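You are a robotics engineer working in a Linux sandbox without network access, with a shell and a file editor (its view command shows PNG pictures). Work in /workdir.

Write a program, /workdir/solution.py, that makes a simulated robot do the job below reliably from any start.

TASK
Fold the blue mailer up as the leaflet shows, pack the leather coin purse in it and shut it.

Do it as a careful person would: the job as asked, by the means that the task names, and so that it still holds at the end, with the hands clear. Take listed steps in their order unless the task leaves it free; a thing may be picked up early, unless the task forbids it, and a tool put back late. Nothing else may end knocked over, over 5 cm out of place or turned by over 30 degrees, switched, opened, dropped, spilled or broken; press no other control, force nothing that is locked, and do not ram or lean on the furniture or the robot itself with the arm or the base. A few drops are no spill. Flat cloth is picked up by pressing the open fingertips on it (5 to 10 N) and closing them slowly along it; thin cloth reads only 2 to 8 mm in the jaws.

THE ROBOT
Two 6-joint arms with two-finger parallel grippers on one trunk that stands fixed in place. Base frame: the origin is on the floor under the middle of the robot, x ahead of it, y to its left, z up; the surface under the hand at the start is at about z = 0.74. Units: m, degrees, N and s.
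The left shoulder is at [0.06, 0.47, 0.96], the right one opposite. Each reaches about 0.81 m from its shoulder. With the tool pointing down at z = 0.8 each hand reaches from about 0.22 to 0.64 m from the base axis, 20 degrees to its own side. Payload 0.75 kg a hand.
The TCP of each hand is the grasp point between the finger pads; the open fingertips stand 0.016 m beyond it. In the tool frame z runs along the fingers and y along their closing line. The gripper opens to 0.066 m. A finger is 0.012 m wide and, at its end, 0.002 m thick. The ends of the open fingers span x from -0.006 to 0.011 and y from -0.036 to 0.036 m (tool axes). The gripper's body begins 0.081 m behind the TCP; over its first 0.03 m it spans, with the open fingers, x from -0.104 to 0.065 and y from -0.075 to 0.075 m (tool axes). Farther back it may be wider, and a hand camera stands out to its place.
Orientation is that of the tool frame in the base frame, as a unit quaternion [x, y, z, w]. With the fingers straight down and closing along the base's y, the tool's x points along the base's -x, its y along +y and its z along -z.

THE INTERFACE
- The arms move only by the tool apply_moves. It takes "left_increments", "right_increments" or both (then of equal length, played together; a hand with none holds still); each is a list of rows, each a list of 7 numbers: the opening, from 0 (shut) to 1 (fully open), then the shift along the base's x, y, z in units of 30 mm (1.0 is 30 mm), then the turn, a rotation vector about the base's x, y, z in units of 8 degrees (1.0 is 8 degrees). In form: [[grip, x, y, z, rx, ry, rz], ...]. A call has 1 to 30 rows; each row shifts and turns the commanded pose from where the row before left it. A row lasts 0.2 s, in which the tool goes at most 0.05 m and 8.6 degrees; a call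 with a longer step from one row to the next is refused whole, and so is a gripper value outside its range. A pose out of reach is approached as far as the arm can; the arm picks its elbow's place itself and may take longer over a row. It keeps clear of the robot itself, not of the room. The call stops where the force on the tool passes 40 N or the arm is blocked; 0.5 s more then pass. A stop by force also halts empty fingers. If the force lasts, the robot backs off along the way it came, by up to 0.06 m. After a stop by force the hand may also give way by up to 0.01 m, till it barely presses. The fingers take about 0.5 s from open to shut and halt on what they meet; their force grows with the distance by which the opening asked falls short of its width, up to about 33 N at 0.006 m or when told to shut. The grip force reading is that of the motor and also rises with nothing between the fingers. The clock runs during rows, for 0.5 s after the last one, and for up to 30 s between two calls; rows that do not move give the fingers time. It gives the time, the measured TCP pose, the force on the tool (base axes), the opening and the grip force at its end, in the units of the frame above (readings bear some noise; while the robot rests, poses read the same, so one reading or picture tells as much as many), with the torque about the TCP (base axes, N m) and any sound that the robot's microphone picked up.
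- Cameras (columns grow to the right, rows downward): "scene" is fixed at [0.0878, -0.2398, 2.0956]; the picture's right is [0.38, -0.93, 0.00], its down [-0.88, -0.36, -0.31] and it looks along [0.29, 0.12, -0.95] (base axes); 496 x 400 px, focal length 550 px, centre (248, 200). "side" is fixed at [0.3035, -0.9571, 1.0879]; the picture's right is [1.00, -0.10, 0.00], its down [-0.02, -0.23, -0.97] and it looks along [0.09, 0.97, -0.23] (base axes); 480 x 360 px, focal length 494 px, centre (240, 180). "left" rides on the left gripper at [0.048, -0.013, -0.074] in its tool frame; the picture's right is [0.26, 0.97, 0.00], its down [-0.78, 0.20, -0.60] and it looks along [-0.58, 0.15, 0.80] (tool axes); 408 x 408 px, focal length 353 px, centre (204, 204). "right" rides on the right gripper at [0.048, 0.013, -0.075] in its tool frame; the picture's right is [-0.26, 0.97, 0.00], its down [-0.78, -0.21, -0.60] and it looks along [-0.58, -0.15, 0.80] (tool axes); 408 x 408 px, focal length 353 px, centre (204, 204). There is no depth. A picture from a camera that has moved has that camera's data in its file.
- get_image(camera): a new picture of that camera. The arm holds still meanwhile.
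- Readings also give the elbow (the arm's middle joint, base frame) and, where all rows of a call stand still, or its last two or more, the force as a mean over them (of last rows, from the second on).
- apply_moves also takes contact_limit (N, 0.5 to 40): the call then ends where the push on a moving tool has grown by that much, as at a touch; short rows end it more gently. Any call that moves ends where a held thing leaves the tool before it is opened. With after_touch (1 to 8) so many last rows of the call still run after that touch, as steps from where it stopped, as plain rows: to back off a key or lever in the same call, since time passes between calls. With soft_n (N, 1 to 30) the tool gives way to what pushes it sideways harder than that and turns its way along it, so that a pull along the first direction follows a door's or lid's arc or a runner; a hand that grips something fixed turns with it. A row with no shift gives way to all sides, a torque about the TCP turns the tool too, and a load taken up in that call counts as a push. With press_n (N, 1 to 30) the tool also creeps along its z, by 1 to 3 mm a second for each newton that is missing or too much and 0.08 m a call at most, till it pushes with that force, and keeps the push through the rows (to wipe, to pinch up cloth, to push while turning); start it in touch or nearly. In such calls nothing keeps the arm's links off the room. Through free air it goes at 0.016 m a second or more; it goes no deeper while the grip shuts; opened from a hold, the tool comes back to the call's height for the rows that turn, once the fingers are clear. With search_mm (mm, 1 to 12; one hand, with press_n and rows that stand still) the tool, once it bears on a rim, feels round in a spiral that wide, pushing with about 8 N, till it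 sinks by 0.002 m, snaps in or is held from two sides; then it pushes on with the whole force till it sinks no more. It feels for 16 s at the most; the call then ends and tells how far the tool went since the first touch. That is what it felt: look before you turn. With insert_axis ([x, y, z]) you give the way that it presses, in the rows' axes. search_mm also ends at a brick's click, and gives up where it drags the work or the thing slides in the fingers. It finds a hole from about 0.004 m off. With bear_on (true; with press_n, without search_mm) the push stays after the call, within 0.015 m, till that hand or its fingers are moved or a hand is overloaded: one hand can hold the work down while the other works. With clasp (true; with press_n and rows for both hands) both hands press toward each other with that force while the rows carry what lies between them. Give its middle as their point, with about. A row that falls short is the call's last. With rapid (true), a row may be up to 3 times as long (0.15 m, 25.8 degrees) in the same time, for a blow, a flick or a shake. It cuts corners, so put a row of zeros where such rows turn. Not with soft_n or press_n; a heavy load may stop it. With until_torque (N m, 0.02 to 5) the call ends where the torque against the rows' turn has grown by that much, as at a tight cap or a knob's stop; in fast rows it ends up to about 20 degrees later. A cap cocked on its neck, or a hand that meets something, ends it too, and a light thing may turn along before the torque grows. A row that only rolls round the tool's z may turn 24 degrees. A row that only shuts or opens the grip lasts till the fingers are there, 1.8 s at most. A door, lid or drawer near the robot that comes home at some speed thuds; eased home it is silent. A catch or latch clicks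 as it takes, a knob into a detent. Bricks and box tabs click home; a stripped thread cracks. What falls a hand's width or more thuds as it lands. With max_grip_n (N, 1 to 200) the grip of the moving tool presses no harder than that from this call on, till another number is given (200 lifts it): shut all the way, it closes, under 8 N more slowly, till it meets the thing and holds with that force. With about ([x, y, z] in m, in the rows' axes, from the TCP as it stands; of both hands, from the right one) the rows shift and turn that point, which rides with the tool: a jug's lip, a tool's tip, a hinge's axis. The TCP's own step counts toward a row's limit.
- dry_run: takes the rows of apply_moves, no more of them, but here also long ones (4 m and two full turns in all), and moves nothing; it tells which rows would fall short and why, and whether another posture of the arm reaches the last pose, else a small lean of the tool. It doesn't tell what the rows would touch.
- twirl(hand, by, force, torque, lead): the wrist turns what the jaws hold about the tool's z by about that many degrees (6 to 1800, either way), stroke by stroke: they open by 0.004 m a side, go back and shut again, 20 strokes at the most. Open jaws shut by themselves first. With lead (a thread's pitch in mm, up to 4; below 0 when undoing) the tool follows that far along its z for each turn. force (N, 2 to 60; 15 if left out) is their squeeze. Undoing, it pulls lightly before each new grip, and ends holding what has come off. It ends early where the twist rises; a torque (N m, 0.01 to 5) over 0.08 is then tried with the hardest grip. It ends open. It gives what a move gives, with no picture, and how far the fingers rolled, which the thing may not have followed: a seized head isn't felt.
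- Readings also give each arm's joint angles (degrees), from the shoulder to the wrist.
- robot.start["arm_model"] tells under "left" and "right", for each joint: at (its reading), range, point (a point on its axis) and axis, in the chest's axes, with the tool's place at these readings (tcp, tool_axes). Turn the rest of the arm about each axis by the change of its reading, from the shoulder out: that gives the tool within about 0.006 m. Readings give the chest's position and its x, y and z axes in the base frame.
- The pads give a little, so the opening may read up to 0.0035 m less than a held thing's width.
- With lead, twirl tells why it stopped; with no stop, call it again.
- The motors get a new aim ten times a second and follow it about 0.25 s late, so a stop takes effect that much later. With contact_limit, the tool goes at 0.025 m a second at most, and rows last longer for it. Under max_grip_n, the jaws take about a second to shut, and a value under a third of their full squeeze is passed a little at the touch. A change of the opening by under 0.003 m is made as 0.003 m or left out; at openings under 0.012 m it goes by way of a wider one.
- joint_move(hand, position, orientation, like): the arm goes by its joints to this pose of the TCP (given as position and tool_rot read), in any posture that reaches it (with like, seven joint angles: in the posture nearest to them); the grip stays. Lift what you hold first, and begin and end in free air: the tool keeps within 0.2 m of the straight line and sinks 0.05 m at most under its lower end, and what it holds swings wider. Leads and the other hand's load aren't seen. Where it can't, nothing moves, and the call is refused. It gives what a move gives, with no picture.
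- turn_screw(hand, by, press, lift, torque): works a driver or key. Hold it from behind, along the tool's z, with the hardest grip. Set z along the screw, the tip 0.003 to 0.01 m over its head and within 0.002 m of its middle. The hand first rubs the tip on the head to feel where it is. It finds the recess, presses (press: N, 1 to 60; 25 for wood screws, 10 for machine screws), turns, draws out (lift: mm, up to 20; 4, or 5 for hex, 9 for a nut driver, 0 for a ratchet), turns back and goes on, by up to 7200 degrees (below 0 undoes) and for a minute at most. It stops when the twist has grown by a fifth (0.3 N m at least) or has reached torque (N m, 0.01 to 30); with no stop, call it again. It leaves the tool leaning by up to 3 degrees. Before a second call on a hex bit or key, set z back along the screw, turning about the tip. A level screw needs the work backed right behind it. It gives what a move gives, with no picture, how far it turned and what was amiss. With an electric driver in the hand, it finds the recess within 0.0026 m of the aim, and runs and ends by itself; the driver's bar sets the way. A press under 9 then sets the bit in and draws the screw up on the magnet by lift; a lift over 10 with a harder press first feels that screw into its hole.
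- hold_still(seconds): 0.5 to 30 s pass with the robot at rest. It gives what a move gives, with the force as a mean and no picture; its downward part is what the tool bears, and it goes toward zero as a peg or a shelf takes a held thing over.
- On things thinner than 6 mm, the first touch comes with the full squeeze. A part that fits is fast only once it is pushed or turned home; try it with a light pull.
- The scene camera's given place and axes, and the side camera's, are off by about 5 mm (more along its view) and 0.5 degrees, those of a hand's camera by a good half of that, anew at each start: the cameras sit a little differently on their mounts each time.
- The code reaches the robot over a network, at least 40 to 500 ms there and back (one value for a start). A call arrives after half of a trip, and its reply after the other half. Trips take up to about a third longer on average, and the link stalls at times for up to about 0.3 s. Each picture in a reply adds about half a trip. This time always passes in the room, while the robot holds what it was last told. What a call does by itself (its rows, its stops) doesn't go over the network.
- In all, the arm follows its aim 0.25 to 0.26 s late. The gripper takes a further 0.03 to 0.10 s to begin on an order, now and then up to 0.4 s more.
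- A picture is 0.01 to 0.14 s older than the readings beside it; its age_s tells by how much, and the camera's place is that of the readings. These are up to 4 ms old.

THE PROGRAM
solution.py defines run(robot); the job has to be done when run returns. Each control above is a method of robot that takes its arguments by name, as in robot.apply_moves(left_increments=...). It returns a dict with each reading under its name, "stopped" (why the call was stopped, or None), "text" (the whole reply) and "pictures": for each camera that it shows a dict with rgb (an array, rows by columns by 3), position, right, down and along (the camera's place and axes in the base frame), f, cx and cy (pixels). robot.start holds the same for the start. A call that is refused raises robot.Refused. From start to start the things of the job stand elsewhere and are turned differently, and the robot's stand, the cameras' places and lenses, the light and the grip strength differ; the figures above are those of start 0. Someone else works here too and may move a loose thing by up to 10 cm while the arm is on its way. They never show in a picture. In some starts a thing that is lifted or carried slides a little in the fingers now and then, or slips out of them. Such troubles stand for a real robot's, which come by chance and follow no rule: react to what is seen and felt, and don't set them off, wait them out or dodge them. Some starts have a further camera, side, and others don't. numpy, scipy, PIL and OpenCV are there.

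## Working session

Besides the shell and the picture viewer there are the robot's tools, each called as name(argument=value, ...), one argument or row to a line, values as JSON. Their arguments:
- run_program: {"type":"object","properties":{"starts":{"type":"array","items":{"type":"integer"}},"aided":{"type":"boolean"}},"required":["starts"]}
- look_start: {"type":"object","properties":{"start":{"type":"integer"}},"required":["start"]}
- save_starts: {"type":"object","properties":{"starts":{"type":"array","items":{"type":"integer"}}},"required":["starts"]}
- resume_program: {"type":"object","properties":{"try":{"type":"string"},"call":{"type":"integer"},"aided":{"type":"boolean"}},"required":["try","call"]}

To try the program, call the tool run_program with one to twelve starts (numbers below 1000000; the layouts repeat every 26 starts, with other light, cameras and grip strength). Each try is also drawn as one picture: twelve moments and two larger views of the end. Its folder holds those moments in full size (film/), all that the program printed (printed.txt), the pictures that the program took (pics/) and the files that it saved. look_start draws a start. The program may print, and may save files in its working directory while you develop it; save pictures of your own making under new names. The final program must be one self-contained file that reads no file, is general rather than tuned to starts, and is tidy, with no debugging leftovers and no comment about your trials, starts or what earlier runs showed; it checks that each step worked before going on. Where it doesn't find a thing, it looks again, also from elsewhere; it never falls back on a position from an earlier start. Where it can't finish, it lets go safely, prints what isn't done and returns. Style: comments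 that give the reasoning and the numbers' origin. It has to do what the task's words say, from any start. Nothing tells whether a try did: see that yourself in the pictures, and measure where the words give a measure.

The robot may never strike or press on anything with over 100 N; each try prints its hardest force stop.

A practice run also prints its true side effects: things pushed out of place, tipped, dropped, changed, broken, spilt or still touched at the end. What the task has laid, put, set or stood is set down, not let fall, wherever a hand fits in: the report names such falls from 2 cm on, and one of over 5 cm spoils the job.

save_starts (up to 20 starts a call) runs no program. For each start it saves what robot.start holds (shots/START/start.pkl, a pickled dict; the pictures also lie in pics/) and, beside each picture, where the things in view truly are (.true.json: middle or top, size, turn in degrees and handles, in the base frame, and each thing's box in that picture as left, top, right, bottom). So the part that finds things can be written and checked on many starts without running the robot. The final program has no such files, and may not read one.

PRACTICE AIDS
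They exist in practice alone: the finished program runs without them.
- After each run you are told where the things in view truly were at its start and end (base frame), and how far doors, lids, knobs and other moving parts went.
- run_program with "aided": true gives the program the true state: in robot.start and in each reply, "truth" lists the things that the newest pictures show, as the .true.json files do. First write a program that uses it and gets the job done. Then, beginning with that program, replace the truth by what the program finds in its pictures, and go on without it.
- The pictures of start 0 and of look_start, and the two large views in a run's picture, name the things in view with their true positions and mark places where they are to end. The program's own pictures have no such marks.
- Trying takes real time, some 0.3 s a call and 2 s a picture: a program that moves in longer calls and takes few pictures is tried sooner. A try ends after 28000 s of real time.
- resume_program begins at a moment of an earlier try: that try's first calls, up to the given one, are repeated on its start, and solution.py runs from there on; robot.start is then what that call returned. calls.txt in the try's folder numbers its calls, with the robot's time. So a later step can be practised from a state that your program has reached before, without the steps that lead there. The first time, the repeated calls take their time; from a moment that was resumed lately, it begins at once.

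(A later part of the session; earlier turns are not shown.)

```bash
cd /workdir; cat src/d_moves.py
```

```text
# ---------------------------------------------------------------- getting about and looking
NUDGED = 144           # how far off the mailer is sought as a rule: someone may move it by 10 cm
DRAGGED = 306          # and after a mishap, in which a hand may have taken it along
ENOUGH_EDGES = 40      # edge points that show it: about as much outline as one long side of the box


def leaning(yaw, hand, lean, towards=0.0, roll=0.0):
    """The hand leans from upright towards its own side (0) or the robot (90). Unrolled, its camera is
    on the low side; rolled by 90 it faces the robot and the fingers close along the lean."""
    s = SIDE[hand]
    d = np.array([s * cosd(towards), -sind(towards), 0])
    R = axes(-sind(lean) * d - cosd(lean) * UP, cosd(lean) * d - sind(lean) * UP)
    return turn(UP * np.radians(yaw)) @ R @ turn(UP * np.radians(s * roll))


class Bench:
    """What is known of the table, and how to get about over it."""

    def __init__(self, robot):
        self.rig = Rig(robot)
        self.arm = self.rig.arm
        self.m = None                      # the mailer
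        self.loose = set()                 # its creases that were worked since the last look
        self.purse = None                  # x, y and yaw, as last seen
        self.leaflet = np.zeros((0, 3))    # points along its foot
        self.holder = None                 # the hand that holds the mailer down
        self.scene_correction = np.eye(4)  # from the scene camera's given place to its true one

    def at(self, hand, u, v, z):
        """A point by the mailer: u towards this hand's side, z above the table."""
        return self.m.at(SIDE[hand] * u, v, z - 1)

    def tilt(self, hand, lean, towards=0.0, roll=0.0):
        return leaning(self.m.yaw, hand, lean, towards, roll)

    def obstacles(self, hand):
        """Points on everything that this hand must not brush."""
        other = self.arm[OTHER[hand]]
        clouds = [hand_cloud(*other.goal(), other.gap)]
        # The leaflet leans back by about 35 degrees; to be safe it is taken to stand steeper than that.
        clouds += [self.leaflet[::2] + (0.55 * z, 0, z) for z in range(0, 300, 12)]
        if self.m:
            clouds.append(self.m.cloud())
        if self.purse is not None:
            top = block(range(-52, 53, 8), range(-24, 25, 8), [24])
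            clouds.append(top @ turn(UP * np.radians(self.purse[2])).T + (*self.purse[:2], TABLE))
        return np.vstack(clouds)

    def plan(self, hand, p, R, gap):
        """The shortest of some ways to a pose on which the hand keeps 10 mm clear of everything: straight,
        or by a point behind, above or outside of either end."""
        arm, cloud = self.arm[hand], self.obstacles(hand)
        q0, q1 = arm.aim + arm.offset, arm.solve(p, R)
        p0, R0 = arm.goal()
        out = np.array([0, -SIDE[hand], 0])
        ends = [(p0, clearance(cloud, p0, R0, arm.gap)), (p, clearance(cloud, p, R, gap))]

        def escapes(q, tip, R):
            shifts = -50 * R[:, 2], 60 * UP, -100 * R[:, 2], 130 * UP, 90 * out + 40 * UP, 150 * out + 80 * UP
            return [(0, q)] + [(np.linalg.norm(d), arm.placed(q, tip + d)) for d in shifts]

        def leg(a, b, width):
            return [(*pose, width) for pose in arm.route(a, b)] if a is not b else []

        def needed(point):
            """Near its ends a way may be as tight as those ends are."""
            return min(10, *(c + 0.15 * np.linalg.norm(point - tip) - 1 for tip, c in ends))

        def room(stops):
            return min((clearance(cloud, *stop) - needed(stop[0]) for stop in stops), default=0)

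        outs = [(cost, q, leg(q0, q, arm.gap)) for cost, q in escapes(q0, p0, R0)]
        ins = [(cost, q, leg(q, q1, gap)) for cost, q in escapes(q1, p, R)]
        outs, ins = ([way for way in ways if room(way[2]) >= 0] for ways in (outs, ins))
        best = (-np.inf, None)
        for first, last in sorted(product(outs, ins), key=lambda pair: pair[0][0] + pair[1][0]):
            middle = leg(first[1], last[1], gap)
            best = max(best, (room(middle), first[2] + middle + last[2]), key=lambda way: way[0])
            if best[0] >= 0:
                break
        if best[0] < -6:      # 4 mm are left then, twice the hand's error
            raise Failed(f"no free way for the {hand} hand")
        return best[1]

    def go(self, **goals):
        """Take hands through free air to (tip, orientation, gap)."""
        self.rig.move(step=40, **{hand: self.plan(hand, *goal[:3]) for hand, goal in goals.items()})

    def rise(self, hand, *by):
        """Stop pushing and move off to these offsets: outward, towards the lid and up."""
        arm = self.arm[hand]
        arm.push = np.zeros(3)
        p = arm.goal()[0]
        self.rig.move(**{hand: [(p + self.m.frame()[0] @ (SIDE[hand] * u, v, z),) for u, v, z in by]})
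        if hand == self.holder:
            self.holder = None

    def overlook(self, hand, x, y):
        """A pose out of the way, from which the hand's camera sees this spot from the side and above."""
        return np.array([np.clip(x, 300, 450), y - SIDE[hand] * 250, TABLE + 150]), leaning(-90, hand, 8), OPEN

    def settle(self, goals):
        """Go to these poses unless the hands are about there, and use the rest to learn their commands anew."""
        goals = {h: goal for h, goal in goals.items()
                 if np.linalg.norm(goal[0] - self.arm[h].goal()[0]) > 25 or self.arm[h].gap < OPEN}
        if goals:
            self.go(**goals)
        for hand, arm in self.arm.items():
            if hand != self.holder and not arm.exact:
                self.rig.jump(hand, *arm.goal())

    def aside(self):
        """The free hands well away from the work, and out of the scene camera's view of it."""
        self.settle({h: (np.array([330.0, -SIDE[h] * 420, TABLE + 220]), leaning(-90, h, 8), OPEN)
                     for h in HANDS if h != self.holder})

    def view(self, camera):
        picture, arm = self.rig.picture(camera), self.arm.get(camera)
        return View(picture, hand_correction(arm, arm.q, arm.offset, arm.mount) if arm else self.scene_correction)

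    def look(self):
        """Withdraw the free hands and see how the mailer stands. Returns how far it has moved."""
        free = [h for h in HANDS if h != self.holder]
        x, y, _ = (self.m.at(0, -51, 0) + self.m.at(0, 198, 0, "lid")) / 2
        self.settle({h: self.overlook(h, x - 20, y) for h in free})
        return self.update([self.view(camera) for camera in ("scene", *free)])

    def look_anew(self):
        """After a mishap the mailer may lie anywhere near, with its walls bent, and a hand may hide it.
        So it is first sought from afar, and only then looked at closely."""
        self.loose.add("front")
        self.aside()
        views = [self.view(camera) for camera in ("scene", *HANDS)]
        for k in range(len(views)):
            seen, edges = track(self.m, views[k:] + views[:k], self.loose, DRAGGED)
            if edges >= ENOUGH_EDGES:
                self.m = seen
                break
        self.look()

    def update(self, views):
        seen, edges = track(self.m, views, self.loose, NUDGED)
        if edges < ENOUGH_EDGES:
            raise Failed("the mailer is not seen where it was")
        before, self.m, self.loose = self.m, seen, set()
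        return np.linalg.norm(seen.at(0, 0, 0) - before.at(0, 0, 0))

    def find_blank(self):
        """Find the flat blank anywhere in reach, in the scene camera's picture or, failing that, in a hand's."""
        self.aside()
        middle, shape = np.array([380.0, 0]), mailer_shape(Mailer(0, 0, 0))
        for camera in ("scene", "scene", *HANDS):
            if camera in HANDS:
                self.settle({camera: self.overlook(camera, *middle)})
            view = self.view(camera)
            if camera == "scene":
                self.leaflet = leaflet_foot(view)
            *pose, share = locate(view, view.card, shape, middle, 330, np.arange(-270, 90, 5), 5)
            if share > 0.45:
                blank = Mailer(*pose)
                fit(blank, [view], {}, (0.01, 0.001), (5, 3, 2))
                return blank
        raise Failed("the mailer was not found")

    def viewpoints(self, hand, count):
        """Poses that show the blank from postures as unlike each other as can be, in the order of a short tour."""
        arm, cloud, poses, postures = self.arm[hand], self.obstacles(hand), [], []
        for lean, towards, roll, distance in product((0, 18, 36, 52), (-30, 10, 50), range(-90, 91, 45), (260, 330)):
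            R = leaning(-90, hand, lean, towards, roll)
            axis = R @ CAMERA_AXIS[hand]
            p = self.m.at(0, 45, 0) - distance * axis - R @ (CAMERA[hand] - TIP)
            # The arm is not gauged yet, so it keeps well off everything.
            if axis[2] < -0.5 and p[2] > TABLE + 75 and arm.reaches(p, R, 25) and clearance(cloud, p, R, OPEN) > 23:
                poses.append((p, R, OPEN))
                postures.append(arm.solve(p, R) * (2, 2, 2, 1, 1.5, 0.7))      # the inner joints move the hand most
        apart = np.linalg.norm(np.array(postures)[:, None] - postures, axis=2)
        chosen = [int(apart.sum(1).argmax())]
        while len(chosen) < min(count, len(poses)):
            chosen.append(int(apart[chosen].min(0).argmax()))
        tour = [chosen.pop(0)]
        while chosen:
            tour.append(chosen.pop(int(apart[tour[-1], chosen].argmin())))
        return [poses[k] for k in tour]

    def sight(self, hand):
        """Ten pictures of the blank, of which each gives six measures of the arm's twelve unknowns."""
        sightings = []
        for pose in self.viewpoints(hand, 10):
            self.go(**{hand: pose})
            view = self.view(hand)
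            information = register(self.m, view)
            if information is not None:
                sightings.append((hand, self.arm[hand].q.copy(), view, information))
        self.aside()
        return sightings

    def survey(self):
        """Find the blank and use it as a gauge: the hands are read up to 20 mm from where they are, and
        the folds need about 2 mm."""
        for hand, arm in self.arm.items():
            self.rig.jump(hand, *arm.pose())
        self.m = self.find_blank()
        for _ in range(3):
            before, sightings = self.m, [self.sight(hand) for hand in HANDS]
            self.m = self.find_blank()
            # The sightings are of use only if nobody has moved the blank meanwhile, and if they agree.
            moved = sum(np.linalg.norm(self.m.at(0, v, 0) - before.at(0, v, 0)) for v in (0, 150))
            if moved < 5 and min(map(len, sightings)) >= 5:
                motion, misfit = adjust(self.arm, sum(sightings, []), before.at(0, 0, 0))
                self.note("gauged %d %s" % (len(misfit), misfit.round(1)))
                if np.median(misfit) < 2.5:
                    break
        else:
            raise Failed("the arms could not be gauged on the blank")
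        x, y, *_ = motion @ (*before.at(0, 0, 0), 1)
        self.m = Mailer(x, y, before.yaw + np.degrees(rotvec(motion[:3, :3])[2]))
        # The blank, now placed for the hands, in turn gauges the scene camera.
        view = self.view("scene")
        view.place = motion @ view.place
        fit(self.m.copy(), [view], {}, (8, 0.5), (4, 3, 2, 2), (1e-3,) * 3)
        self.scene_correction = view.place @ np.linalg.inv(view.given)
        self.leaflet = leaflet_foot(view)

    def in_box(self, point):
        """(u, v) of a point on the table."""
        return (np.asarray(point[:2]) - (self.m.x, self.m.y)) @ self.m.frame()[0][:2, :2]

    def at_box(self, point):
        """Whether a purse with its middle here is in the finished box or may lean on it."""
        return bool(self.m.firm) and (np.abs(self.in_box(point)) < (150, 80)).all()

    def spot_purse(self, camera, near, reach):
        """The purse's x, y and yaw, or None where under a third of it is seen. Coarsely first, then to 1 mm."""
        view = self.view(camera)
        attitudes = product(range(-180, 0, 6), [0])
        x, y, (yaw, _), _ = locate(view, view.orange, purse_shape, np.array(near[:2]), reach, attitudes, 3)
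        tilts, reach = ((-30, 0, 30), 24) if self.at_box((x, y)) else ([0], 10)
        attitudes = product(yaw + np.arange(-9, 10, 1.5), tilts)
        x, y, (yaw, _), share = locate(view, view.orange, purse_shape, np.array([x, y]), reach, attitudes, 1)
        self.note("purse %s %s %.2f" % (camera, np.round([x, y, yaw]), share))
        return np.array([x, y, yaw]) if share > 0.3 else None

    def find_purse(self):
        """Look closely where the scene camera shows the purse or where it just was, then all over the
        part of the table that the right hand reaches."""
        hints = [self.spot_purse("scene", (460, -130), 330), self.purse]
        if hints[0] is not None and self.at_box(hints[0]):
            # From the side, the box's walls would hide it.
            self.purse = hints[0]
            return self.purse
        sweep = [(450, -150), (450, -330), (330, -250), (450, 30)]
        for x, y in [hint[:2] for hint in hints if hint is not None] + sweep:
            self.settle({"right": self.overlook("right", x, y)})
            found = self.spot_purse("right", (x, y), 170)
            if found is not None:
                self.purse = found
                return found
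        raise Failed("the purse was not found")

    def back_off(self):
        """After a mishap: let go and draw the hands back the way their fingers point. The hand that holds
        the mailer goes last, or a finger that is caught in a crease would carry it off."""
        hands, self.holder = sorted(HANDS, key=lambda hand: hand == self.holder), None
        for hand in hands:
            arm = self.arm[hand]
            arm.forget_command()
            p, R = arm.goal()
            if p[2] > TABLE + 120 and clearance(self.obstacles(hand), p, R, arm.gap) > 23:
                continue
            # The jaws open only a little, since they may be inside the box.
            gap = min(OPEN, max(arm.gap, arm.width + 12))
            for stops in ([(p + 2 * UP, R, gap)] * 3, [(p - 70 * R[:, 2] + 5 * UP,)]):
                try:
                    self.rig.move(step=10, **{hand: stops})
                except (Failed, self.rig.robot.Refused):
                    arm.forget_command()
```

```bash
cd /workdir; cat src/a_arm.py; cat lk.sh ls.sh; cat sab5.py; cat src/dev.py src/dev2.py
```

```text
import re
from copy import copy
from functools import lru_cache, partial
from itertools import product

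import cv2
import numpy as np
from scipy.optimize import least_squares
from scipy.spatial import ConvexHull
from scipy.spatial.transform import Rotation

# ---------------------------------------------------------------- the arms
HANDS = ("left", "right")
OTHER = {"left": "right", "right": "left"}
SIDE = {"left": -1, "right": 1}       # the end of the mailer that each hand is nearer to
UP = np.array([0.0, 0.0, 1.0])
TABLE = 740.0                         # the given height of the work surface
PLATE = (188.0, 960.0)                # the robot's base plate: it keeps its hands out of x and z below these
OPEN = 66.0                           # the jaws' widest gap
FULL_GRIP = 200                       # the limit on their force that stands for none
TIP = np.array([5.0, 0.0, 16.0])      # middle of the shut fingertips, tool frame; all poses here are of this point
# The hand cameras' places and lines of sight in the tool frame, as given.
CAMERA = {"left": np.array([48.0, -13, -74]), "right": np.array([48.0, 13, -75])}
CAMERA_AXIS = {"left": np.array([-0.58, 0.15, 0.8]), "right": np.array([-0.58, -0.15, 0.8])}
JOINTS = [0, 1, 3, 4, 5, 6]           # the third of the seven joint readings never changes
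# The joints are soft, so the hand stops up to a centimetre short of its command. These figures, from the
# shoulder out, are fitted to the gap between commanded and read poses; they leave about 2 mm of it.
STIFFNESS = np.array([150.0, 280.0, 280.0, 25.0, 80.0, 25.0])    # N m per radian, against a push at the hand
SAG = np.array([0, 0.19, 0.15, 0.7, 0.5, 0])                     # degrees per N m of the links' weight
FRICTION = np.array([0.18, 0.43, 0.45, 0.14, 0.26, 0.2])         # degrees by which a turning joint trails
FRICTION_PER_LOAD = np.array([0, 0.12, 0, 0, 0, 0])              # and so much more per N m of that weight


class Failed(Exception):
    """A step did not go as planned."""


def unit(v):
    v = np.asarray(v, float)
    return v / np.linalg.norm(v)


def turn(vector):
    """The matrix for a rotation vector."""
    return cv2.Rodrigues(np.asarray(vector, float))[0]


def rotvec(matrix):
    return Rotation.from_matrix(matrix).as_rotvec()


def axes(z, x_hint):
    """Tool orientation with the fingers along z and the camera's side towards x_hint."""
    z = unit(z)
    x = unit(np.asarray(x_hint, float) - z * (z @ x_hint))
    return np.column_stack([x, np.cross(z, x), z])


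def sind(a):
    return np.sin(np.radians(a))


def cosd(a):
    return np.cos(np.radians(a))


class Arm:
    """One arm: its kinematics, where it truly is, and what it has to be told to get somewhere.

    q holds the joint readings and aim the readings that are wanted; offset makes either of them true
    angles. command is the pose that the robot has been told, which the rows change step by step."""

    def __init__(self, start, name):
        self.name = name
        model = start["arm_model"][name]
        chest = np.array([0.0, 0.0, start["chest position"][2]]) * 1000
        self.q_model = np.radians(model["at"])[JOINTS]
        self.points = np.array(model["point"])[JOINTS] * 1000 + chest
        self.axes = np.array([unit(model["axis"][j]) for j in JOINTS])
        self.limits = np.radians(model["range"])[JOINTS]
        self.tool = Rotation.from_matrix(np.array(model["tool_axes"]).T).as_matrix()
        self.tip = np.array(model["tcp"]) * 1000 + chest + self.tool @ TIP
        self.offset = np.zeros(6)     # true joint angles minus the read ones
        self.mount = np.zeros(6)      # how the camera sits off its given place: a shift and a turn
        self.read(start)
        self.forget_command()
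        self.gap, self.grip = OPEN, FULL_GRIP

    def forward(self, q, jacobian=False):
        """The fingertips' place and orientation. With the Jacobian, self.joints gets the joints' places."""
        R, t = np.eye(3), np.zeros(3)
        points, directions = np.zeros((6, 3)), np.zeros((6, 3))
        for j in range(6):
            points[j], directions[j] = R @ self.points[j] + t, R @ self.axes[j]
            R = R @ turn(self.axes[j] * (q[j] - self.q_model[j]))
            t = points[j] - R @ self.points[j]
        p, R = R @ self.tip + t, R @ self.tool
        if jacobian:
            self.joints = points
            return p, R, np.vstack([np.cross(directions, p - points).T, directions.T])
        return p, R

    def inverse(self, p, R, q):
        """The joint angles near q for a pose, by damped least squares. Turns count as at 200 mm, the hand's length."""
        scale = np.array([1, 1, 1, 200, 200, 200.0])
        q = q.copy()
        for _ in range(60):
            p1, R1, J = self.forward(q, True)
            error = np.r_[p - p1, rotvec(R @ R1.T)] * scale
            if np.abs(error).max() < 0.01:
                break
            J = J * scale[:, None]
            step = np.linalg.solve(J.T @ J + 4 * np.eye(6), J.T @ error)
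            q += step * min(1, 0.3 / np.abs(step).max())
        return q

    def solve(self, p, R):
        """True joint angles for a pose, with the wrist bent the way that keeps it off its limits."""
        bearing = np.arctan2(p[1] - self.points[0][1], p[0] - self.points[0][0])
        q = self.q_model.copy()
        q[0] += np.sign(self.axes[0][2]) * (bearing - np.arctan2(*(self.tip - self.points[0])[1::-1]))
        p0, R0 = self.forward(q)
        for t in (0.33, 0.67, 1):
            q = self.inverse(p0 + t * (p - p0), turn(t * rotvec(R @ R0.T)) @ R0, q)
        if q[4] < 0:
            q = q * (1, 1, 1, 1, -1, 1) + (0, 0, 0, np.pi, 0, np.pi)
        q[3:] = (q[3:] + np.pi) % (2 * np.pi) - np.pi
        return q

    def reaches(self, p, R, bend=18):
        """Whether a pose can be held with no joint at its limit and with the wrist and the elbow both bent.
        Near a straight wrist, or one more than 585 mm from the shoulder, the arm stops following its rows."""
        q = self.solve(p, R)
        tip = self.forward(q, True)[0]
        inside = ((q > self.limits[:, 0] + 0.05) & (q < self.limits[:, 1] - 0.05)).all()
        bent = q[4] > np.radians(bend) and np.linalg.norm(self.joints[4] - self.joints[1]) < 585
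        return inside and bent and np.linalg.norm(tip - p) < 1

    def placed(self, q, p):
        """The joint angles that bring the fingertips to p with the wrist joints left as they are."""
        q = q.copy()
        for _ in range(12):
            tip, _, J = self.forward(q, True)
            if np.abs(p - tip).max() < 0.05:
                break
            step = np.linalg.solve(J[:3, :3].T @ J[:3, :3] + 100 * np.eye(3), J[:3, :3].T @ (p - tip))
            q[:3] += step * min(1, 0.3 / np.abs(step).max())
        return q

    def route(self, q0, q1):
        """Poses on a straight line between two postures. The wrist joints turn evenly, so that the wrist
        neither stretches out on the way nor meets its limits."""
        p0, p1 = self.forward(q0)[0], self.forward(q1)[0]
        n = int(max(1, np.ceil(np.linalg.norm(p1 - p0) / 25), np.ceil(np.degrees(np.abs(q1 - q0).max()) / 7)))
        return [self.forward(self.placed(q0 + (q1 - q0) * t, p0 + (p1 - p0) * t)) for t in np.arange(1, n + 1) / n]

    def read(self, reply):
        # The joints are read to 0.1 degrees only; the tool's pose gives them more finely.
        R = Rotation.from_quat(reply[self.name + "_tool_rot"]).as_matrix()
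        p = np.array(reply[self.name + "_position"]) * 1000 + R @ TIP
        self.q = self.inverse(p, R, np.radians(reply[self.name + "_joint angles"])[JOINTS])
        self.width, self.squeeze = reply[self.name + "_width"] * 1000, reply[self.name + "_grasp_force"]

    def forget_command(self):
        """Start afresh: no push, and no knowledge of which way each joint last turned."""
        self.way, self.push = np.zeros(6), np.zeros(3)
        self.guess_command()

    def guess_command(self):
        """A stop, or a row that falls short, leaves the command at whatever holds the arm where it got to."""
        self.aim, self.anchor, self.exact = self.q.copy(), self.q.copy(), False
        self.command = self.forward(self.aim + self.lead())

    def pose(self):
        """Where the fingertips truly are."""
        return self.forward(self.q + self.offset)

    def goal(self):
        """Where they are meant to be."""
        return self.forward(self.aim + self.offset)

    def lead(self):
        """How far the command has to lead the joints: their sag under gravity, friction and push."""
        _, R, J = self.forward(self.aim, True)
        shoulder, elbow, wrist = self.joints[[1, 2, 4]]
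        # Upper arm, forearm and hand: centre, nominal mass in kg, and how many joints carry it.
        links = ((shoulder + elbow) / 2, 0.8, 2), ((elbow + wrist) / 2, 0.75, 3), (wrist + 90 * R[:, 2], 0.75, 6)
        load = np.zeros(6)
        for centre, kg, n in links:
            load[:n] += (np.cross(centre - self.joints, -9.81e-3 * kg * UP) * J[3:].T).sum(1)[:n]
        drag = FRICTION + FRICTION_PER_LOAD * np.abs(load)
        return np.radians(self.way * drag - SAG * load) + J[:3].T @ self.push / 1000 / STIFFNESS

    def row(self, p, R, gap, push):
        """The row that brings the true fingertips to (p, R), pushing there with this force. The force is set
        through the joints' stiffness, since friction swamps its reading."""
        self.push = push
        self.aim = self.inverse(p, R, self.aim + self.offset) - self.offset
        # Play of 0.05 degrees keeps the lead from flipping on a joint that barely moves.
        play = np.radians(0.05)
        moved = np.abs(self.aim - self.anchor) > play
        self.way[moved] = np.sign(self.aim - self.anchor)[moved]
        self.anchor = np.clip(self.anchor, self.aim - play, self.aim + play)
        p1, R1 = self.forward(self.aim + self.lead())
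        p0, R0 = self.command
        shift, spin = (p1 - R1 @ TIP) - (p0 - R0 @ TIP), np.degrees(rotvec(R1 @ R0.T))
        # A row may go 50 mm and 8.6 degrees; what is cut off here is made up in the next one.
        scale = min(1, 49 / (np.linalg.norm(shift) + 1e-9), 8.5 / (np.linalg.norm(spin) + 1e-9))
        # The robot counts in 0.1 mm and 0.01 degrees; rounding here keeps both sums alike.
        shift, spin = np.round(shift * scale, 1), np.round(spin * scale, 2)
        R1 = turn(np.radians(spin)) @ R0
        self.command = (p0 - R0 @ TIP + shift + R1 @ TIP, R1)
        self.gap = gap
        return [float(v) for v in (gap / OPEN, *shift / 30, *spin / 8)]


def glide(start, end, step):
    """Evenly spaced (tip, orientation, gap, push) from start, exclusive, to end; 7.5 degrees apart at most."""
    (p0, R0, _, f0), (p1, R1, gap, f1) = start, end
    spin = rotvec(R1 @ R0.T)
    n = int(max(1, np.ceil(np.linalg.norm(p1 - p0) / step), np.ceil(np.degrees(np.linalg.norm(spin)) / 7.5)))
    return [(p0 + (p1 - p0) * k / n, turn(spin * k / n) @ R0, gap, f0 + (f1 - f0) * k / n) for k in range(1, n + 1)]


class Rig:
    """Both arms, and all calls that move them."""

    def __init__(self, robot):
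        self.robot = robot
        self.arm = {h: Arm(robot.start, h) for h in HANDS}
        self.clicked = False          # whether the tab that is being worked on has been heard to go home

    def path(self, hand, stops, step):
        """One pose for each row. What a stop leaves out or gives as None stays as it was."""
        arm = self.arm[hand]
        last, rows = (*arm.goal(), arm.gap, arm.push), []
        for stop in stops:
            stop = tuple(stop) + (None,) * (4 - len(stop))
            stop = (np.asarray(stop[0], float),) + tuple(b if a is None else a for a, b in zip(stop[1:], last[1:]))
            rows += glide(last, stop, step)
            last = stop
        return rows

    def move(self, step=20.0, wait=0, touch=None, grip=FULL_GRIP, carrying=False, **stops):
        """Take the hands through their lists of (tip[, orientation[, gap[, push]]]), by step mm a row,
        then stand still for so many rows. Raises Failed where the robot stops short."""
        paths = {h: self.path(h, s, step) for h, s in stops.items()}
        n = max(map(len, paths.values())) + wait
        done = 0
        while done < n:
            batch = range(done, min(n, done + 30))
            args = {h + "_increments": [self.arm[h].row(*path[min(k, len(path) - 1)]) for k in batch]
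                    for h, path in paths.items()}
            if touch:
                args["contact_limit"] = touch
            if any(self.arm[h].grip != grip for h in paths):
                args["max_grip_n"] = grip
            reply = self.robot.apply_moves(**args)
            for h in paths:
                self.arm[h].grip = grip
            for arm in self.arm.values():
                arm.read(reply)
            done = batch.stop
            self.clicked |= "click" in reply["text"]
            stopped = reply["stopped"]
            if stopped:
                # A stop resets the command of both arms, so one that was holding has to press anew.
                for h, arm in self.arm.items():
                    paths.setdefault(h, [(*arm.goal(), arm.gap, arm.push)])
                    arm.forget_command()
                if carrying or "left the tool" not in stopped:
                    raise Failed("the move was " + stopped)
                # A flap that folds away between the jaws counts as a slip, too: go on from that row.
                row = re.search(r"row (\d+)", stopped)
                done = min(n - 1, batch.start + int(row[1])) if row else batch.start
            for h in paths:
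                if h + " hand out of reach" in reply["text"]:
                    self.arm[h].guess_command()
                    raise Failed(f"the {h} hand could not reach")

    def jump(self, hand, p, R):
        """A move by the joints. Unlike rows it sets the command outright, so afterwards that is known exactly."""
        arm = self.arm[hand]
        aim = arm.inverse(p, R, arm.q + arm.offset) - arm.offset
        p1, R1 = arm.forward(aim)
        position, quaternion = np.round((p1 - R1 @ TIP) / 1000, 4), Rotation.from_matrix(R1).as_quat()
        arm.read(self.robot.joint_move(hand=hand, position=position.tolist(), orientation=quaternion.tolist()))
        arm.forget_command()
        arm.command, arm.exact = (position * 1000 + R1 @ TIP, R1), True

    def picture(self, camera):
        return self.robot.get_image(camera=camera)["pictures"][camera]
for d in runs/$1*; do echo "== $d"; sed -n '/===== 10/,/===== 12/p' $d/out.txt | grep -E "light|again|slid|click|pressed|MISHAP" | sed -E 's/ at \[[^]]*\] err \[[^]]*\] F \[[^]]*\] w[0-9.]+//; s/\|.*//; s/ (lid|front|[LR](T|BE|FE|W|O))=[-0-9?]+//g; s/TEXT \[.heard: click.\]/CLICK/; s/^[0-9]+ //' | tr '\n' ';'; echo; grep -E "MISHAP|RESCUE|FAILED" $d/out.txt; done
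grep -v -E "^[0-9]+ (down l|over)" runs/$1*/out.txt | cut -c1-190

_roll = Job.roll_side; ONCE = [1]
def roll_side(s, hand):
    if ONCE: ONCE.pop(); raise Failed('inj')
    _roll(s, hand)
X.roll_side = roll_side


# ---------------- development only
import pickle, os, sys
np.set_printoptions(suppress=True, linewidth=200, precision=1)
RESUME = None
def short(n):
    n = n.replace('blue mailer ', '').replace('lid wing', 'wing').replace('wall top', 'top').replace(' wall', '').replace(' flap', '')
    return {'blue mailer': 'base', 'leather coin purse': 'purse'}.get(n, n)
def load_log(name):
    L = []
    with open(f'/workdir/runs/{name}/log.pkl', 'rb') as f:
        while True:
            try: L.append(pickle.load(f))
            except EOFError: return L
def key(r): return str(r["left_joint angles"] + r["right_joint angles"] if "left_joint angles" in r else [np.round(p["position"], 4).tolist() for p in r["pictures"].values()])
class Spy:
    def __init__(s, robot):
        s.robot = robot; s.start = robot.start; s.Refused = robot.Refused; s.n = 0; s.ex = None; s.truth = {}; s.fresh = []
        s.out = open('out.txt', 'w'); s.f = open('log.pkl', 'wb'); s.state = None; s.last = robot.start
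        if robot.start.get('time_s', 9) > 1:      # resumed: find the saved state of that moment
            import glob
            for name in sorted(glob.glob('/workdir/runs/*/state*.key'))[::-1]:
                if open(name).read() == key(robot.start): break
            else: name = f'/workdir/runs/{RESUME[0]}/state{RESUME[1]}.key'
            s.state = pickle.load(open(name[:-3] + 'pkl', 'rb')); s.n = int(re.search(r'state(\d+)', name)[1]); s.say('resumed', name)
            s.start = s.state['start']; s.truth = s.state['truth']
        pickle.dump(s.start, s.f); s.see(robot.start)
    def see(s, r):
        for t in r.get('truth', []): s.truth[short(t['name'])] = t
        if 'truth' in r: s.fresh = [short(t['name']) for t in r['truth']]
    def __getattr__(s, name):
        def f(**kw):
            try: r = getattr(s.robot, name)(**kw)
            except s.robot.Refused as e: r = dict(refused=str(e))
            s.n += 1
            if 'rig' in s.__dict__: r['arms'] = {h: (a.aim.copy(), a.way.copy(), a.push.copy(), a.lead()) for h, a in s.rig.arm.items()}
            pickle.dump((s.n, name, kw, r), s.f); s.f.flush()
            if 'refused' in r: s.say('REFUSED', name, r['refused'][:200]); raise s.robot.Refused(r['refused'])
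            s.see(r); s.last = r if name != 'get_image' else {**s.last, **r}; s.lastkey = r
            if name != 'get_image':
                ex = [l for l in r['text'].split('\n') if l and not l.startswith(('left_', 'right_', 'time_s', 'chest', 'stops so far', 'every row')) and 'joints allow a turn' not in l]
                if ex and ex != s.ex: s.say('TEXT', str(ex)[:200])
                s.ex = ex
            return r
        return f
    def say(s, *a): print(s.n, *a, file=s.out, flush=True)
    def angles(s):
        ab = lambda n: ''.join(w[0] for w in n.split()).upper() if ' ' in n else n
        return ' '.join(f"{ab(n)}={t['now']:.0f}{'' if n in s.fresh else '?'}" for n, t in sorted(s.truth.items()) if 'now' in t and s.changed(n, t['now']))
    def changed(s, n, a):
        shown = s.__dict__.setdefault('shown', {})
        if abs(shown.get(n, 0) - a) >= 1.5: shown[n] = a; return True
    def mailer(s, old=None):
        b = s.truth['base']; m = Mailer(b['centre'][0] * 1000, b['centre'][1] * 1000, b['yaw'])
        if old and 'base' not in s.fresh: m.x, m.y, m.yaw = old.x, old.y, old.yaw
        for n in m.fold:
            if n in s.truth: m.fold[n] = s.truth[n]['now']
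        N = [n for n in m.fold if n in s.fresh]
        def chain(n): return [] if n == 'base' else chain(PANELS[n][0]) + [n]
        H = sorted({a for n in N for a in chain(n) if a not in s.fresh})
        x0 = np.array([m.x, m.y, m.yaw] + [m.fold[n] for n in H], float)
        def res(x):
            m.x, m.y, m.yaw = x[:3]; m.fold.update(zip(H, x[3:])); r = list(0.03 * (x - x0))
            for n in N:
                u, v = PANELS[n][1]; v = v or {'front ear': -74.9, 'back ear': 74.9, 'wing': 148.5}.get(n.split(' ', 1)[-1], 0)
                r += list(m.at(u, v, 0, n) - np.array(s.truth[n]['pivot']) * 1000)
                if 'inner' in n: r += list(m.at(np.sign(u) * 163, 0, 0, n) - np.array(s.truth[n]['centre']) * 1000)
            return np.array(r)
        if len(N) >= 4 and not b.get('tilt', 0) > 3:
            x = x0.copy()
            for _ in range(6):
                r = res(x); x = x - np.linalg.lstsq(np.array([(res(x + e * .01) - r) / .01 for e in np.eye(len(x))]).T, r, rcond=None)[0]
            res(x)
            for n in H:
                if n in s.truth: s.truth[n] = dict(s.truth[n], now=m.fold[n])
        return m
RESCUE = True
class X(Job):
    """job with logging; the truth only checks (and, with RESCUE, repairs) what the pictures gave"""
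    def __init__(s, robot):
        s.sp = Spy(robot); Job.__init__(s, s.sp); s.sp.rig = s.rig; s.tm = None; s.aided = 'truth' in robot.start; s.lf = open('looks.pkl', 'wb'); s.k = 0
        if s.sp.state:
            st = s.sp.state
            for h in HANDS: s.arm[h].__dict__.update(st['arm'][h])  
            s.__dict__.update(st['job']); s.m = Mailer(0, 0, 0); s.m.__dict__.update(st['m']); s.rig.clicked = st.get('clicked', False)
    def true(s):
        s.raw = s.sp.mailer(s.__dict__.get('raw')); t = s.raw.copy()
        if 'gauge' not in s.__dict__: s.gauge = (s.m.yaw - t.yaw, np.array([t.x, t.y, 0]), np.array([s.m.x, s.m.y, 0])); s.sp.say('gauge', s.gauge[0], s.gauge[2] - s.gauge[1])
        t.x, t.y, _ = turn(UP * np.radians(s.gauge[0])) @ (np.array([t.x, t.y, 0]) - s.gauge[1]) + s.gauge[2]; t.yaw += s.gauge[0]
        return t
    def view(s, c):
        v = Job.view(s, c); v.cam = c; v.n = s.sp.n; v.place0 = v.place.copy(); return v
    def update(s, views):
        import time
        before, loose, t = s.m.copy(), sorted(s.loose), time.process_time()
        if s.aided: s.tm = s.true()
        pickle.dump(dict(views=[(v.cam, v.n, v.place0) for v in views], before=before.__dict__, loose=loose, truth=s.tm and s.tm.__dict__, fresh=s.sp.fresh, holder=s.holder), s.lf); s.lf.flush()
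        d = Job.update(s, views); m, tm = s.m, s.tm
        ab = lambda n: ''.join(w[0] for w in n.split()).upper() if ' ' in n else n
        if not s.aided:
            s.sp.say('look %.0f %.0f %.1f' % (m.x, m.y, m.yaw), ' '.join(f'{ab(n)}={a:.0f}' for n, a in m.fold.items() if abs(a) > 2.5)); return d
        e = np.array([m.x - tm.x, m.y - tm.y, m.yaw - tm.yaw]); bad = {n: m.fold[n] - tm.fold[n] for n in m.fold if abs(m.fold[n] - tm.fold[n]) > 3 and n not in m.firm and n.split()[-1] not in ('top', 'inner')}
        s.sp.say('look', e, ' '.join(f'{ab(n)}{a:+.0f}' for n, a in bad.items()), '|', s.sp.angles(), '%.1fs' % (time.process_time() - t))
        if RESCUE and (np.hypot(*e[:2]) > 8 or max(map(abs, bad.values()), default=0) > 8):
            s.sp.say('RESCUE'); m.fold.update({n: tm.fold[n] for n in bad})
            if np.hypot(*e[:2]) > 8: m.x, m.y, m.yaw = tm.x, tm.y, tm.yaw
        return d
    def save(s):
        job = {k: v for k, v in s.__dict__.items() if k in ('loose', 'purse', 'leaflet', 'holder', 'scene_correction', 'places', 'clicked', 'k', 'gauge')}
        pickle.dump(dict(start=s.sp.start, truth=s.sp.truth, arm={h: s.arm[h].__dict__ for h in HANDS}, m=s.m.__dict__, job=job, clicked=s.rig.clicked), open(f'state{s.sp.n}.pkl', 'wb'))
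        open(f'state{s.sp.n}.key', 'w').write(key(s.sp.__dict__.get('lastkey', s.sp.last)))
    def note(s, tag, h=None):
        txt = ''
        if h:
            a = s.arm[h]; B = s.m.frame()[0]
            txt = f"{h[0]} at {B.T @ (a.pose()[0] - s.m.at(0, 0, -1))} err {B.T @ (a.pose()[0] - a.goal()[0])} F {np.round(B.T @ np.array(s.sp.last[h + '_wrist_force']))} w{a.width:.1f} g{s.sp.last[h + '_grasp_force']:.0f}"
        if s.aided and h and 'gauge' in s.__dict__:
            m = s.true(); txt += ' ' + s.sp.angles() + ' | %.0f %.0f %.1f ' % (m.x, m.y, m.yaw) + str(s.sp.truth['base'].get('tilt') or '')
        s.sp.say(tag, txt)

UNTIL = 99; FROM = None
def run(robot):
    j = X(robot)
    try:
        if not j.sp.state:
            j.prepare()
            j.sp.say('places', np.round(j.places).ravel(), *[np.r_[np.degrees(a.offset), a.mount[:3]] for a in j.arm.values()])
        steps = j.steps()
        if FROM is not None and j.sp.state: j.k = FROM
        while j.k < min(UNTIL, len(steps)):
            j.save(); j.sp.say('=====', j.k, steps[j.k][0], 't=%.0f' % j.sp.last.get('time_s', 0))
            j.achieve(*steps[j.k]); j.k += 1
        j.save(); j.sp.say('===== END', 't=%.0f' % j.sp.last.get('time_s', 0))
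    except (Failed, robot.Refused) as e:
        j.sp.say('FAILED', e); j.rig.picture('scene')
    except Exception:
        import traceback; j.sp.say(traceback.format_exc())
```

```bash
cd /workdir; sh lk.sh 085 | cut -c1-600
```

```text
== runs/085_start2991
light l g5 back=82 LI=108 ;slid l g5 LI=102 ;pressed l g0 LI=100 ;CLICK;pressed l g0 LI=95 ;light r g9 RI=107 ;CLICK;slid r g10 RI=94 ;pressed r g0 back=89 RI=83 ;
== runs/085_start2994
light l g5 LI=108 ;CLICK;slid l g6 back=84 LI=96 ;pressed l g0 LI=84 ;light r g14 RI=107 ;CLICK;slid r g15 RI=95 ;pressed r g0 RI=83 ;
== runs/085_start2996
light l g5 back=82 LI=108 ;slid l g6 LI=100 ;pressed l g0 LI=96 ;pressed l g0 ;CLICK;light r g24 RI=108 ;slid r g25 RI=105 ;CLICK;pressed r g0 RI=88 ;
== runs/085_start2998
light l g24 LI=107 ;slid l g26 LI=106 ;CLICK;pressed l g0 LI=95 ;light r g5 RI=107 ;CLICK;slid r g6 RI=95 ;pressed r g0  ;
== runs/085_start3002
light l g17 LI=106 ;CLICK;slid l g17 LI=94 ;pressed l g0 LI=84 ;light r g16 RI=103 ;CLICK;slid r g15 RI=94 ;pressed r g0  ;
== runs/085_start3004
light l g8 LI=108 ;CLICK;slid l g27 LI=96 ;pressed l g0 LI=86 ;light r g5 RI=108 ;CLICK;slid r g5 RI=95 ;pressed r g0  ;
== runs/085_start3006
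light l g5 back=82 LI=107 ;slid l g5 LI=103 ;pressed l g0 ;pressed l g0 LI=99 ;light l g7 back=91 ;CLICK;slid l g8 LI=96 ;pressed l g1 LI=83 ;light r g5 RI=108 ;CLICK;slid r g6 RI=94 ;pressed r g0 RI=88 ;
== runs/085_start3011
light l g5 LI=107 ;CLICK;slid l g6 back=84 LI=94 ;pressed l g0 back=88 ;light r g14 RI=108 ;CLICK;slid r g14 RI=95 ;pressed r g0 RI=84 ;
```

```bash
cd /workdir; cut -c1-200 runs/093*/out.txt | tail -40
```

```text
355 resumed /workdir/runs/092_start3009/state355.key
355 ===== 10 the left wall rolled and locked t=845
360 hold r at [63.5 55.5 58.7] err [ 7.5 -0.2 -3.6] F [-11.  17.  10.] w1.5 g21 back=81 front=87 LBE=76 LFE=84? LI=4 LO=42? LT=14? lid=-3 RBE=87 RFE=86 RI=2 RO=41 RT=34 | 406 -4 -91.2 
362 look [-0.1  1.3  0. ]  |  3.6s
363 again r at [56.7 53.5 59.2] err [ 7.9 -1.7 -3.2] F [-11.  18.  11.] w1.5 g21 back=90 LBE=86 lid=-11 | 406 -4 -91.2 
363 MISHAP inj 
375 look [-0.1  0.9  0.1] LBE-3 | back=84? LBE=80 LT=17 lid=0? 2.8s
380 hold r at [56.7 47.1 59.1] err [ 0.7 -6.4 -3.6] F [-10.  13.   8.] w1.5 g21 back=91 LBE=86 lid=-4 | 395 -18 -91.2 
382 look [-0.3  1.2  0.1] LFE+3 LBE-10 |  2.3s
383 again r at [55.  53.7 59.2] err [ 0.6 -6.6 -3.5] F [  8. -10.  22.] w1.5 g21  | 395 -18 -91.2 
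385 over l at [-67.9 -17.7  49.5] err [-0.4  0.3 -0.5] F [-10.  -9.   5.] w44.4 g0 back=88 front=84? LBE=90 LFE=90 LI=13 LO=90 LT=62 lid=-2 | 395 -18 -91.2 
386 down l at [-67.6 -17.1  42.9] err [-0.6  0.9  0.4] F [-12. -10.   4.] w41.7 g0 front=85 LT=77 | 395 -18 -91.2 
387 down l at [-71.6 -14.9  30.8] err [-1.1  3.1  3.3] F [-10.  -5.   6.] w31.6 g3 LI=25 LT=100 | 395 -18 -91.2 
388 TEXT ['stopped in row 2 (left hand): the held thing left the tool; the commanded pose is now the measured one']
389 down l at [-73.9 -17.5  22.6] err [ 0.1  0.5 -0.9] F [-11.  -9.   4.] w27.4 g1 LI=49 | 395 -20 -90.4 
390 low l at [-73.9 -14.7  14.4] err [ 3.1 -0.7 -0.6] F [-11.  -9.   6.] w21.8 g1 LI=59 | 395 -20 -90.4 
393 light l at [-80.4 -14.8  15.3] err [ 2.6 -0.8  0.3] F [ 4. -0. -0.] w7.1 g12 LI=107 LT=73 | 395 -20 -90.6 1
394 TEXT ['heard: click']
394 slid l at [-80.7 -14.6  10.8] err [ 2.3 -0.6  1.8] F [ 2. -1. 18.] w7.5 g12 front=87 LI=94 LT=86 | 395 -20 -90.7 
398 pressed l at [-95.  -20.7  27.2] err [-12.   -6.7 -21.8] F [ 0.  1. 10.] w1.4 g0 back=83 LT=85 lid=4 | 384 -23 -90.0 4
407 look [0.2 0.5 0. ] LBE-9 | back=88? lid=-0? 6.2s
410 look [ 0.3  0.9 -0. ]  |  1.2s
410 ===== END t=946
```

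```bash
cd /workdir; grep -h "pressed [lr] at" runs/0[789]*/out.txt | grep -v "at \[ *[0-9.]* *-[0-9.]* *5[0-9]" | sed -E 's/ F \[[^]]*\]//' | cut -c1-110 | head -120
```

```text
333 pressed l at [-82.7 -13.2  49.7] err [0.3 0.8 0.7] w2.4 g0 LI=86 LT=93 | 416 -4 -87.9 
340 pressed l at [-82.6 -14.4  50. ] err [ 0.4 -0.4  1. ] w2.5 g0 front=87? LI=102 | 396 -7 -87.6 2
343 pressed l at [-82.7 -15.   49.6] err [ 0.3 -1.   0.6] w3.1 g1  | 396 -7 -87.4 2
361 pressed l at [-83.3 -14.8  48.1] err [-0.3 -0.8 -0.9] w4.0 g1 LFE=83 LI=66 LO=50 LT=54 | 395 -10 -85.3 
364 pressed l at [-82.3 -16.   48.2] err [ 0.7 -2.  -0.9] w4.0 g1  | 394 -10 -85.2 
393 pressed l at [-83.9 -12.9  48.6] err [-0.9  1.1 -0.4] w2.8 g0  | 390 -14 -84.6 
427 pressed r at [ 83.1 -14.4  49.9] err [ 0.1 -0.4  0.9] w2.8 g0 RI=89 RT=90 | 392 -2 -85.5 
338 pressed l at [-83.2 -13.8  49.7] err [-0.2  0.2  0.7] w2.6 g0 LI=90 LT=89 | 409 -12 -89.2 
341 pressed l at [-83.9 -14.2  49.8] err [-0.9 -0.2  0.8] w2.6 g0 LI=87 LT=92 | 409 -13 -89.2 
371 pressed r at [ 83.9 -14.9  49.2] err [ 0.9 -0.9  0.2] w2.9 g0  | 407 -9 -88.9 
338 pressed l at [-84.9 -13.3  48.6] err [-1.9  0.7 -0.4] w4.0 g1 front=89? | 398 -6 -87.6 1
396 pressed l at [-82.2 -15.8  48.2] err [ 0.8 -1.8 -0.8] w3.7 g1 front=87 LI=83 LT=96 | 386 -16 -86.2 
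338 pressed l at [-85.3 -13.3  48.2] err [-2.3  0.7 -0.8] w2.8 g1 front=88? | 400 -6 -88.0 1
338 pressed l at [-85.1 -13.3  48.4] err [-2.1  0.7 -0.6] w2.5 g1 front=88? | 398 -6 -87.8 1
446 pressed r at [ 84.3 -14.3  49.6] err [ 1.3 -0.3  0.6] w3.4 g0 RI=86 RO=91 RT=93 | 402 -4 -90.3 
349 pressed l at [-82.7 -17.2  49.5] err [ 0.3 -3.2  0.5] w3.4 g0 LI=100 lid=-5 | 401 -9 -89.2 
352 pressed l at [-81.1 -17.9  49.3] err [ 1.9 -3.9  0.3] w3.4 g0 LI=95 LT=84 | 401 -9 -89.3 
383 pressed r at [ 82.9 -12.4  49.6] err [-0.1  1.6  0.6] w3.1 g0 back=89 RI=83 RT=96 | 405 -6 -87.3 
326 pressed l at [-81.4 -13.3  49.1] err [1.6 0.7 0.1] w3.5 g0 LBE=91 LI=84 LT=95 | 409 -8 -89.0 
356 pressed r at [ 83.7 -11.6  49.3] err [0.7 2.4 0.3] w2.5 g0 RI=83 RT=96 | 414 -9 -87.2 
351 pressed l at [-82.7 -16.4  47.7] err [ 0.3 -2.4 -1.3] w2.3 g0 LI=96 LT=82 lid=-6 | 396 -7 -89.6 
354 pressed l at [-83.  -16.4  47.6] err [ 0.  -2.4 -1.4] w2.5 g0 LT=84 | 396 -7 -89.6 
339 pressed l at [-81.1 -14.2  50.2] err [ 1.9 -0.2  1.2] w3.3 g0 LI=95 LT=84 | 362 -6 -88.2 
370 pressed r at [ 84.7 -13.5  48.8] err [ 1.7  0.5 -0.2] w3.3 g0  | 359 -0 -89.1 
334 pressed l at [-83.8 -12.8  48.5] err [-0.8  1.2 -0.5] w2.3 g0 LI=84 LT=95 lid=-7 | 414 -9 -90.0 
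365 pressed r at [ 85.1 -13.4  46.7] err [ 2.1  0.6 -2.3] w2.3 g0  | 408 -5 -89.8 
337 pressed l at [-82.8 -14.4  47.9] err [ 0.2 -0.4 -1.1] w3.5 g0 LI=86 LT=93 | 409 -14 -90.1 
368 pressed r at [ 96.4 -23.7  25.3] err [ 13.4  -9.7 -23.7] w3.5 g0  | 406 -8 -90.5 
331 pressed l at [-82.4 -18.9  47.1] err [ 0.6 -4.9 -1.9] w4.1 g0 lid=-4 | 404 -7 -88.8 
334 pressed l at [-82.5 -18.3  47.3] err [ 0.5 -4.3 -1.7] w3.7 g0 LI=99 LT=80 | 404 -7 -88.9 
362 pressed l at [-84.9 -13.3  47. ] err [-1.9  0.7 -2. ] w3.4 g1 front=88? LI=83 LT=96 | 398 -11 -87.2 
393 pressed r at [ 82.  -12.6  49.4] err [-1.   1.4  0.4] w3.4 g0 RI=88 RT=91 | 399 -1 -88.2 
337 pressed l at [-93.  -15.9  34.3] err [-10.   -1.9 -14.7] w2.7 g0 back=88 LO=90 lid=-9 | 411 -13 -88.1 
369 pressed r at [ 84.7 -11.9  48.6] err [ 1.7  2.1 -0.4] w2.7 g0 RI=84 RT=96 | 411 -11 -87.5 
334 pressed l at [-82.6 -19.5  47.3] err [ 0.4 -5.5 -1.7] w3.1 g0 LI=102 LT=77 lid=-4 | 401 -7 -88.9 
337 pressed l at [-83.3 -19.4  47.8] err [-0.3 -5.4 -1.2] w3.1 g0 LI=96 LT=83 | 401 -7 -88.8 
331 pressed l at [-81.8 -14.5  46.8] err [ 1.2 -0.5 -2.2] w2.0 g0 front=87? LI=84 LT=95 | 403 -8 -88.1 
349 pressed l at [-83.8 -14.4  49. ] err [-0.8 -0.4 -0. ] w2.8 g0 back=89 LI=86 LT=95 lid=-10 | 399 -10 -88.8 
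345 pressed l at [-83.4 -12.7  49.2] err [-0.4  1.3  0.2] w2.5 g0 LI=84 LT=96 | 397 -10 -88.7 
335 pressed l at [-83.5 -12.1  48.1] err [-0.5  1.9 -0.9] w3.1 g1 LI=84 LT=95 RO=36 | 399 -9 -88.4 
371 pressed r at [ 83.9 -13.2  48.5] err [ 0.9  0.8 -0.5] w3.6 g2 RI=84 RT=95 | 400 -7 -87.5 
354 pressed l at [-83.6 -13.9  47.1] err [-0.6  0.1 -1.9] w2.7 g0 LI=83 LT=96 | 393 -9 -88.8 
387 pressed r at [ 84.4 -11.8  49.3] err [1.4 2.2 0.3] w2.4 g0  | 390 -4 -88.9 
335 pressed l at [-83.3 -14.7  47.3] err [-0.3 -0.7 -1.7] w3.9 g1 front=88? LI=84 LT=96 | 408 -11 -89.0 
366 pressed r at [ 85.  -14.2  48.1] err [ 2.  -0.2 -0.9] w2.2 g0 front=89 | 400 -5 -87.6 
335 pressed l at [-88.7 -14.   45.8] err [-5.7 -0.  -3.2] w3.4 g0 front=88? RO=46 | 398 -8 -87.9 
372 pressed r at [ 83.  -14.   48.8] err [ 0.  -0.  -0.2] w3.7 g0 back=89 RI=84 RT=96 | 391 -2 -87.8 
341 pressed l at [-85.2 -13.7  48.3] err [-2.2  0.3 -0.7] w3.7 g1 LI=88 LT=91 | 396 -8 -87.7 1
474 pressed l at [-83.  -12.2  49.6] err [-0.   1.8  0.6] w3.1 g0 front=89? LI=84 LT=95 | 406 -7 -87.7 
533 pressed r at [ 84.1 -13.8  49.5] err [1.1 0.2 0.5] w2.9 g0 RI=84 RT=95 | 406 -0 -82.9 
422 pressed l at [-84.3 -11.6  49.5] err [-1.3  2.4  0.5] w2.8 g0 LI=84 LT=95 | 402 -12 -89.5 
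504 pressed r at [ 83.8 -12.6  48.1] err [ 0.8  1.4 -0.9] w3.2 g0 RI=84 RT=96 | 400 -6 -86.2 
398 pressed l at [-95.  -20.7  27.2] err [-12.   -6.7 -21.8] w1.4 g0 back=83 LT=85 lid=4 | 384 -23 -90.0 4
```

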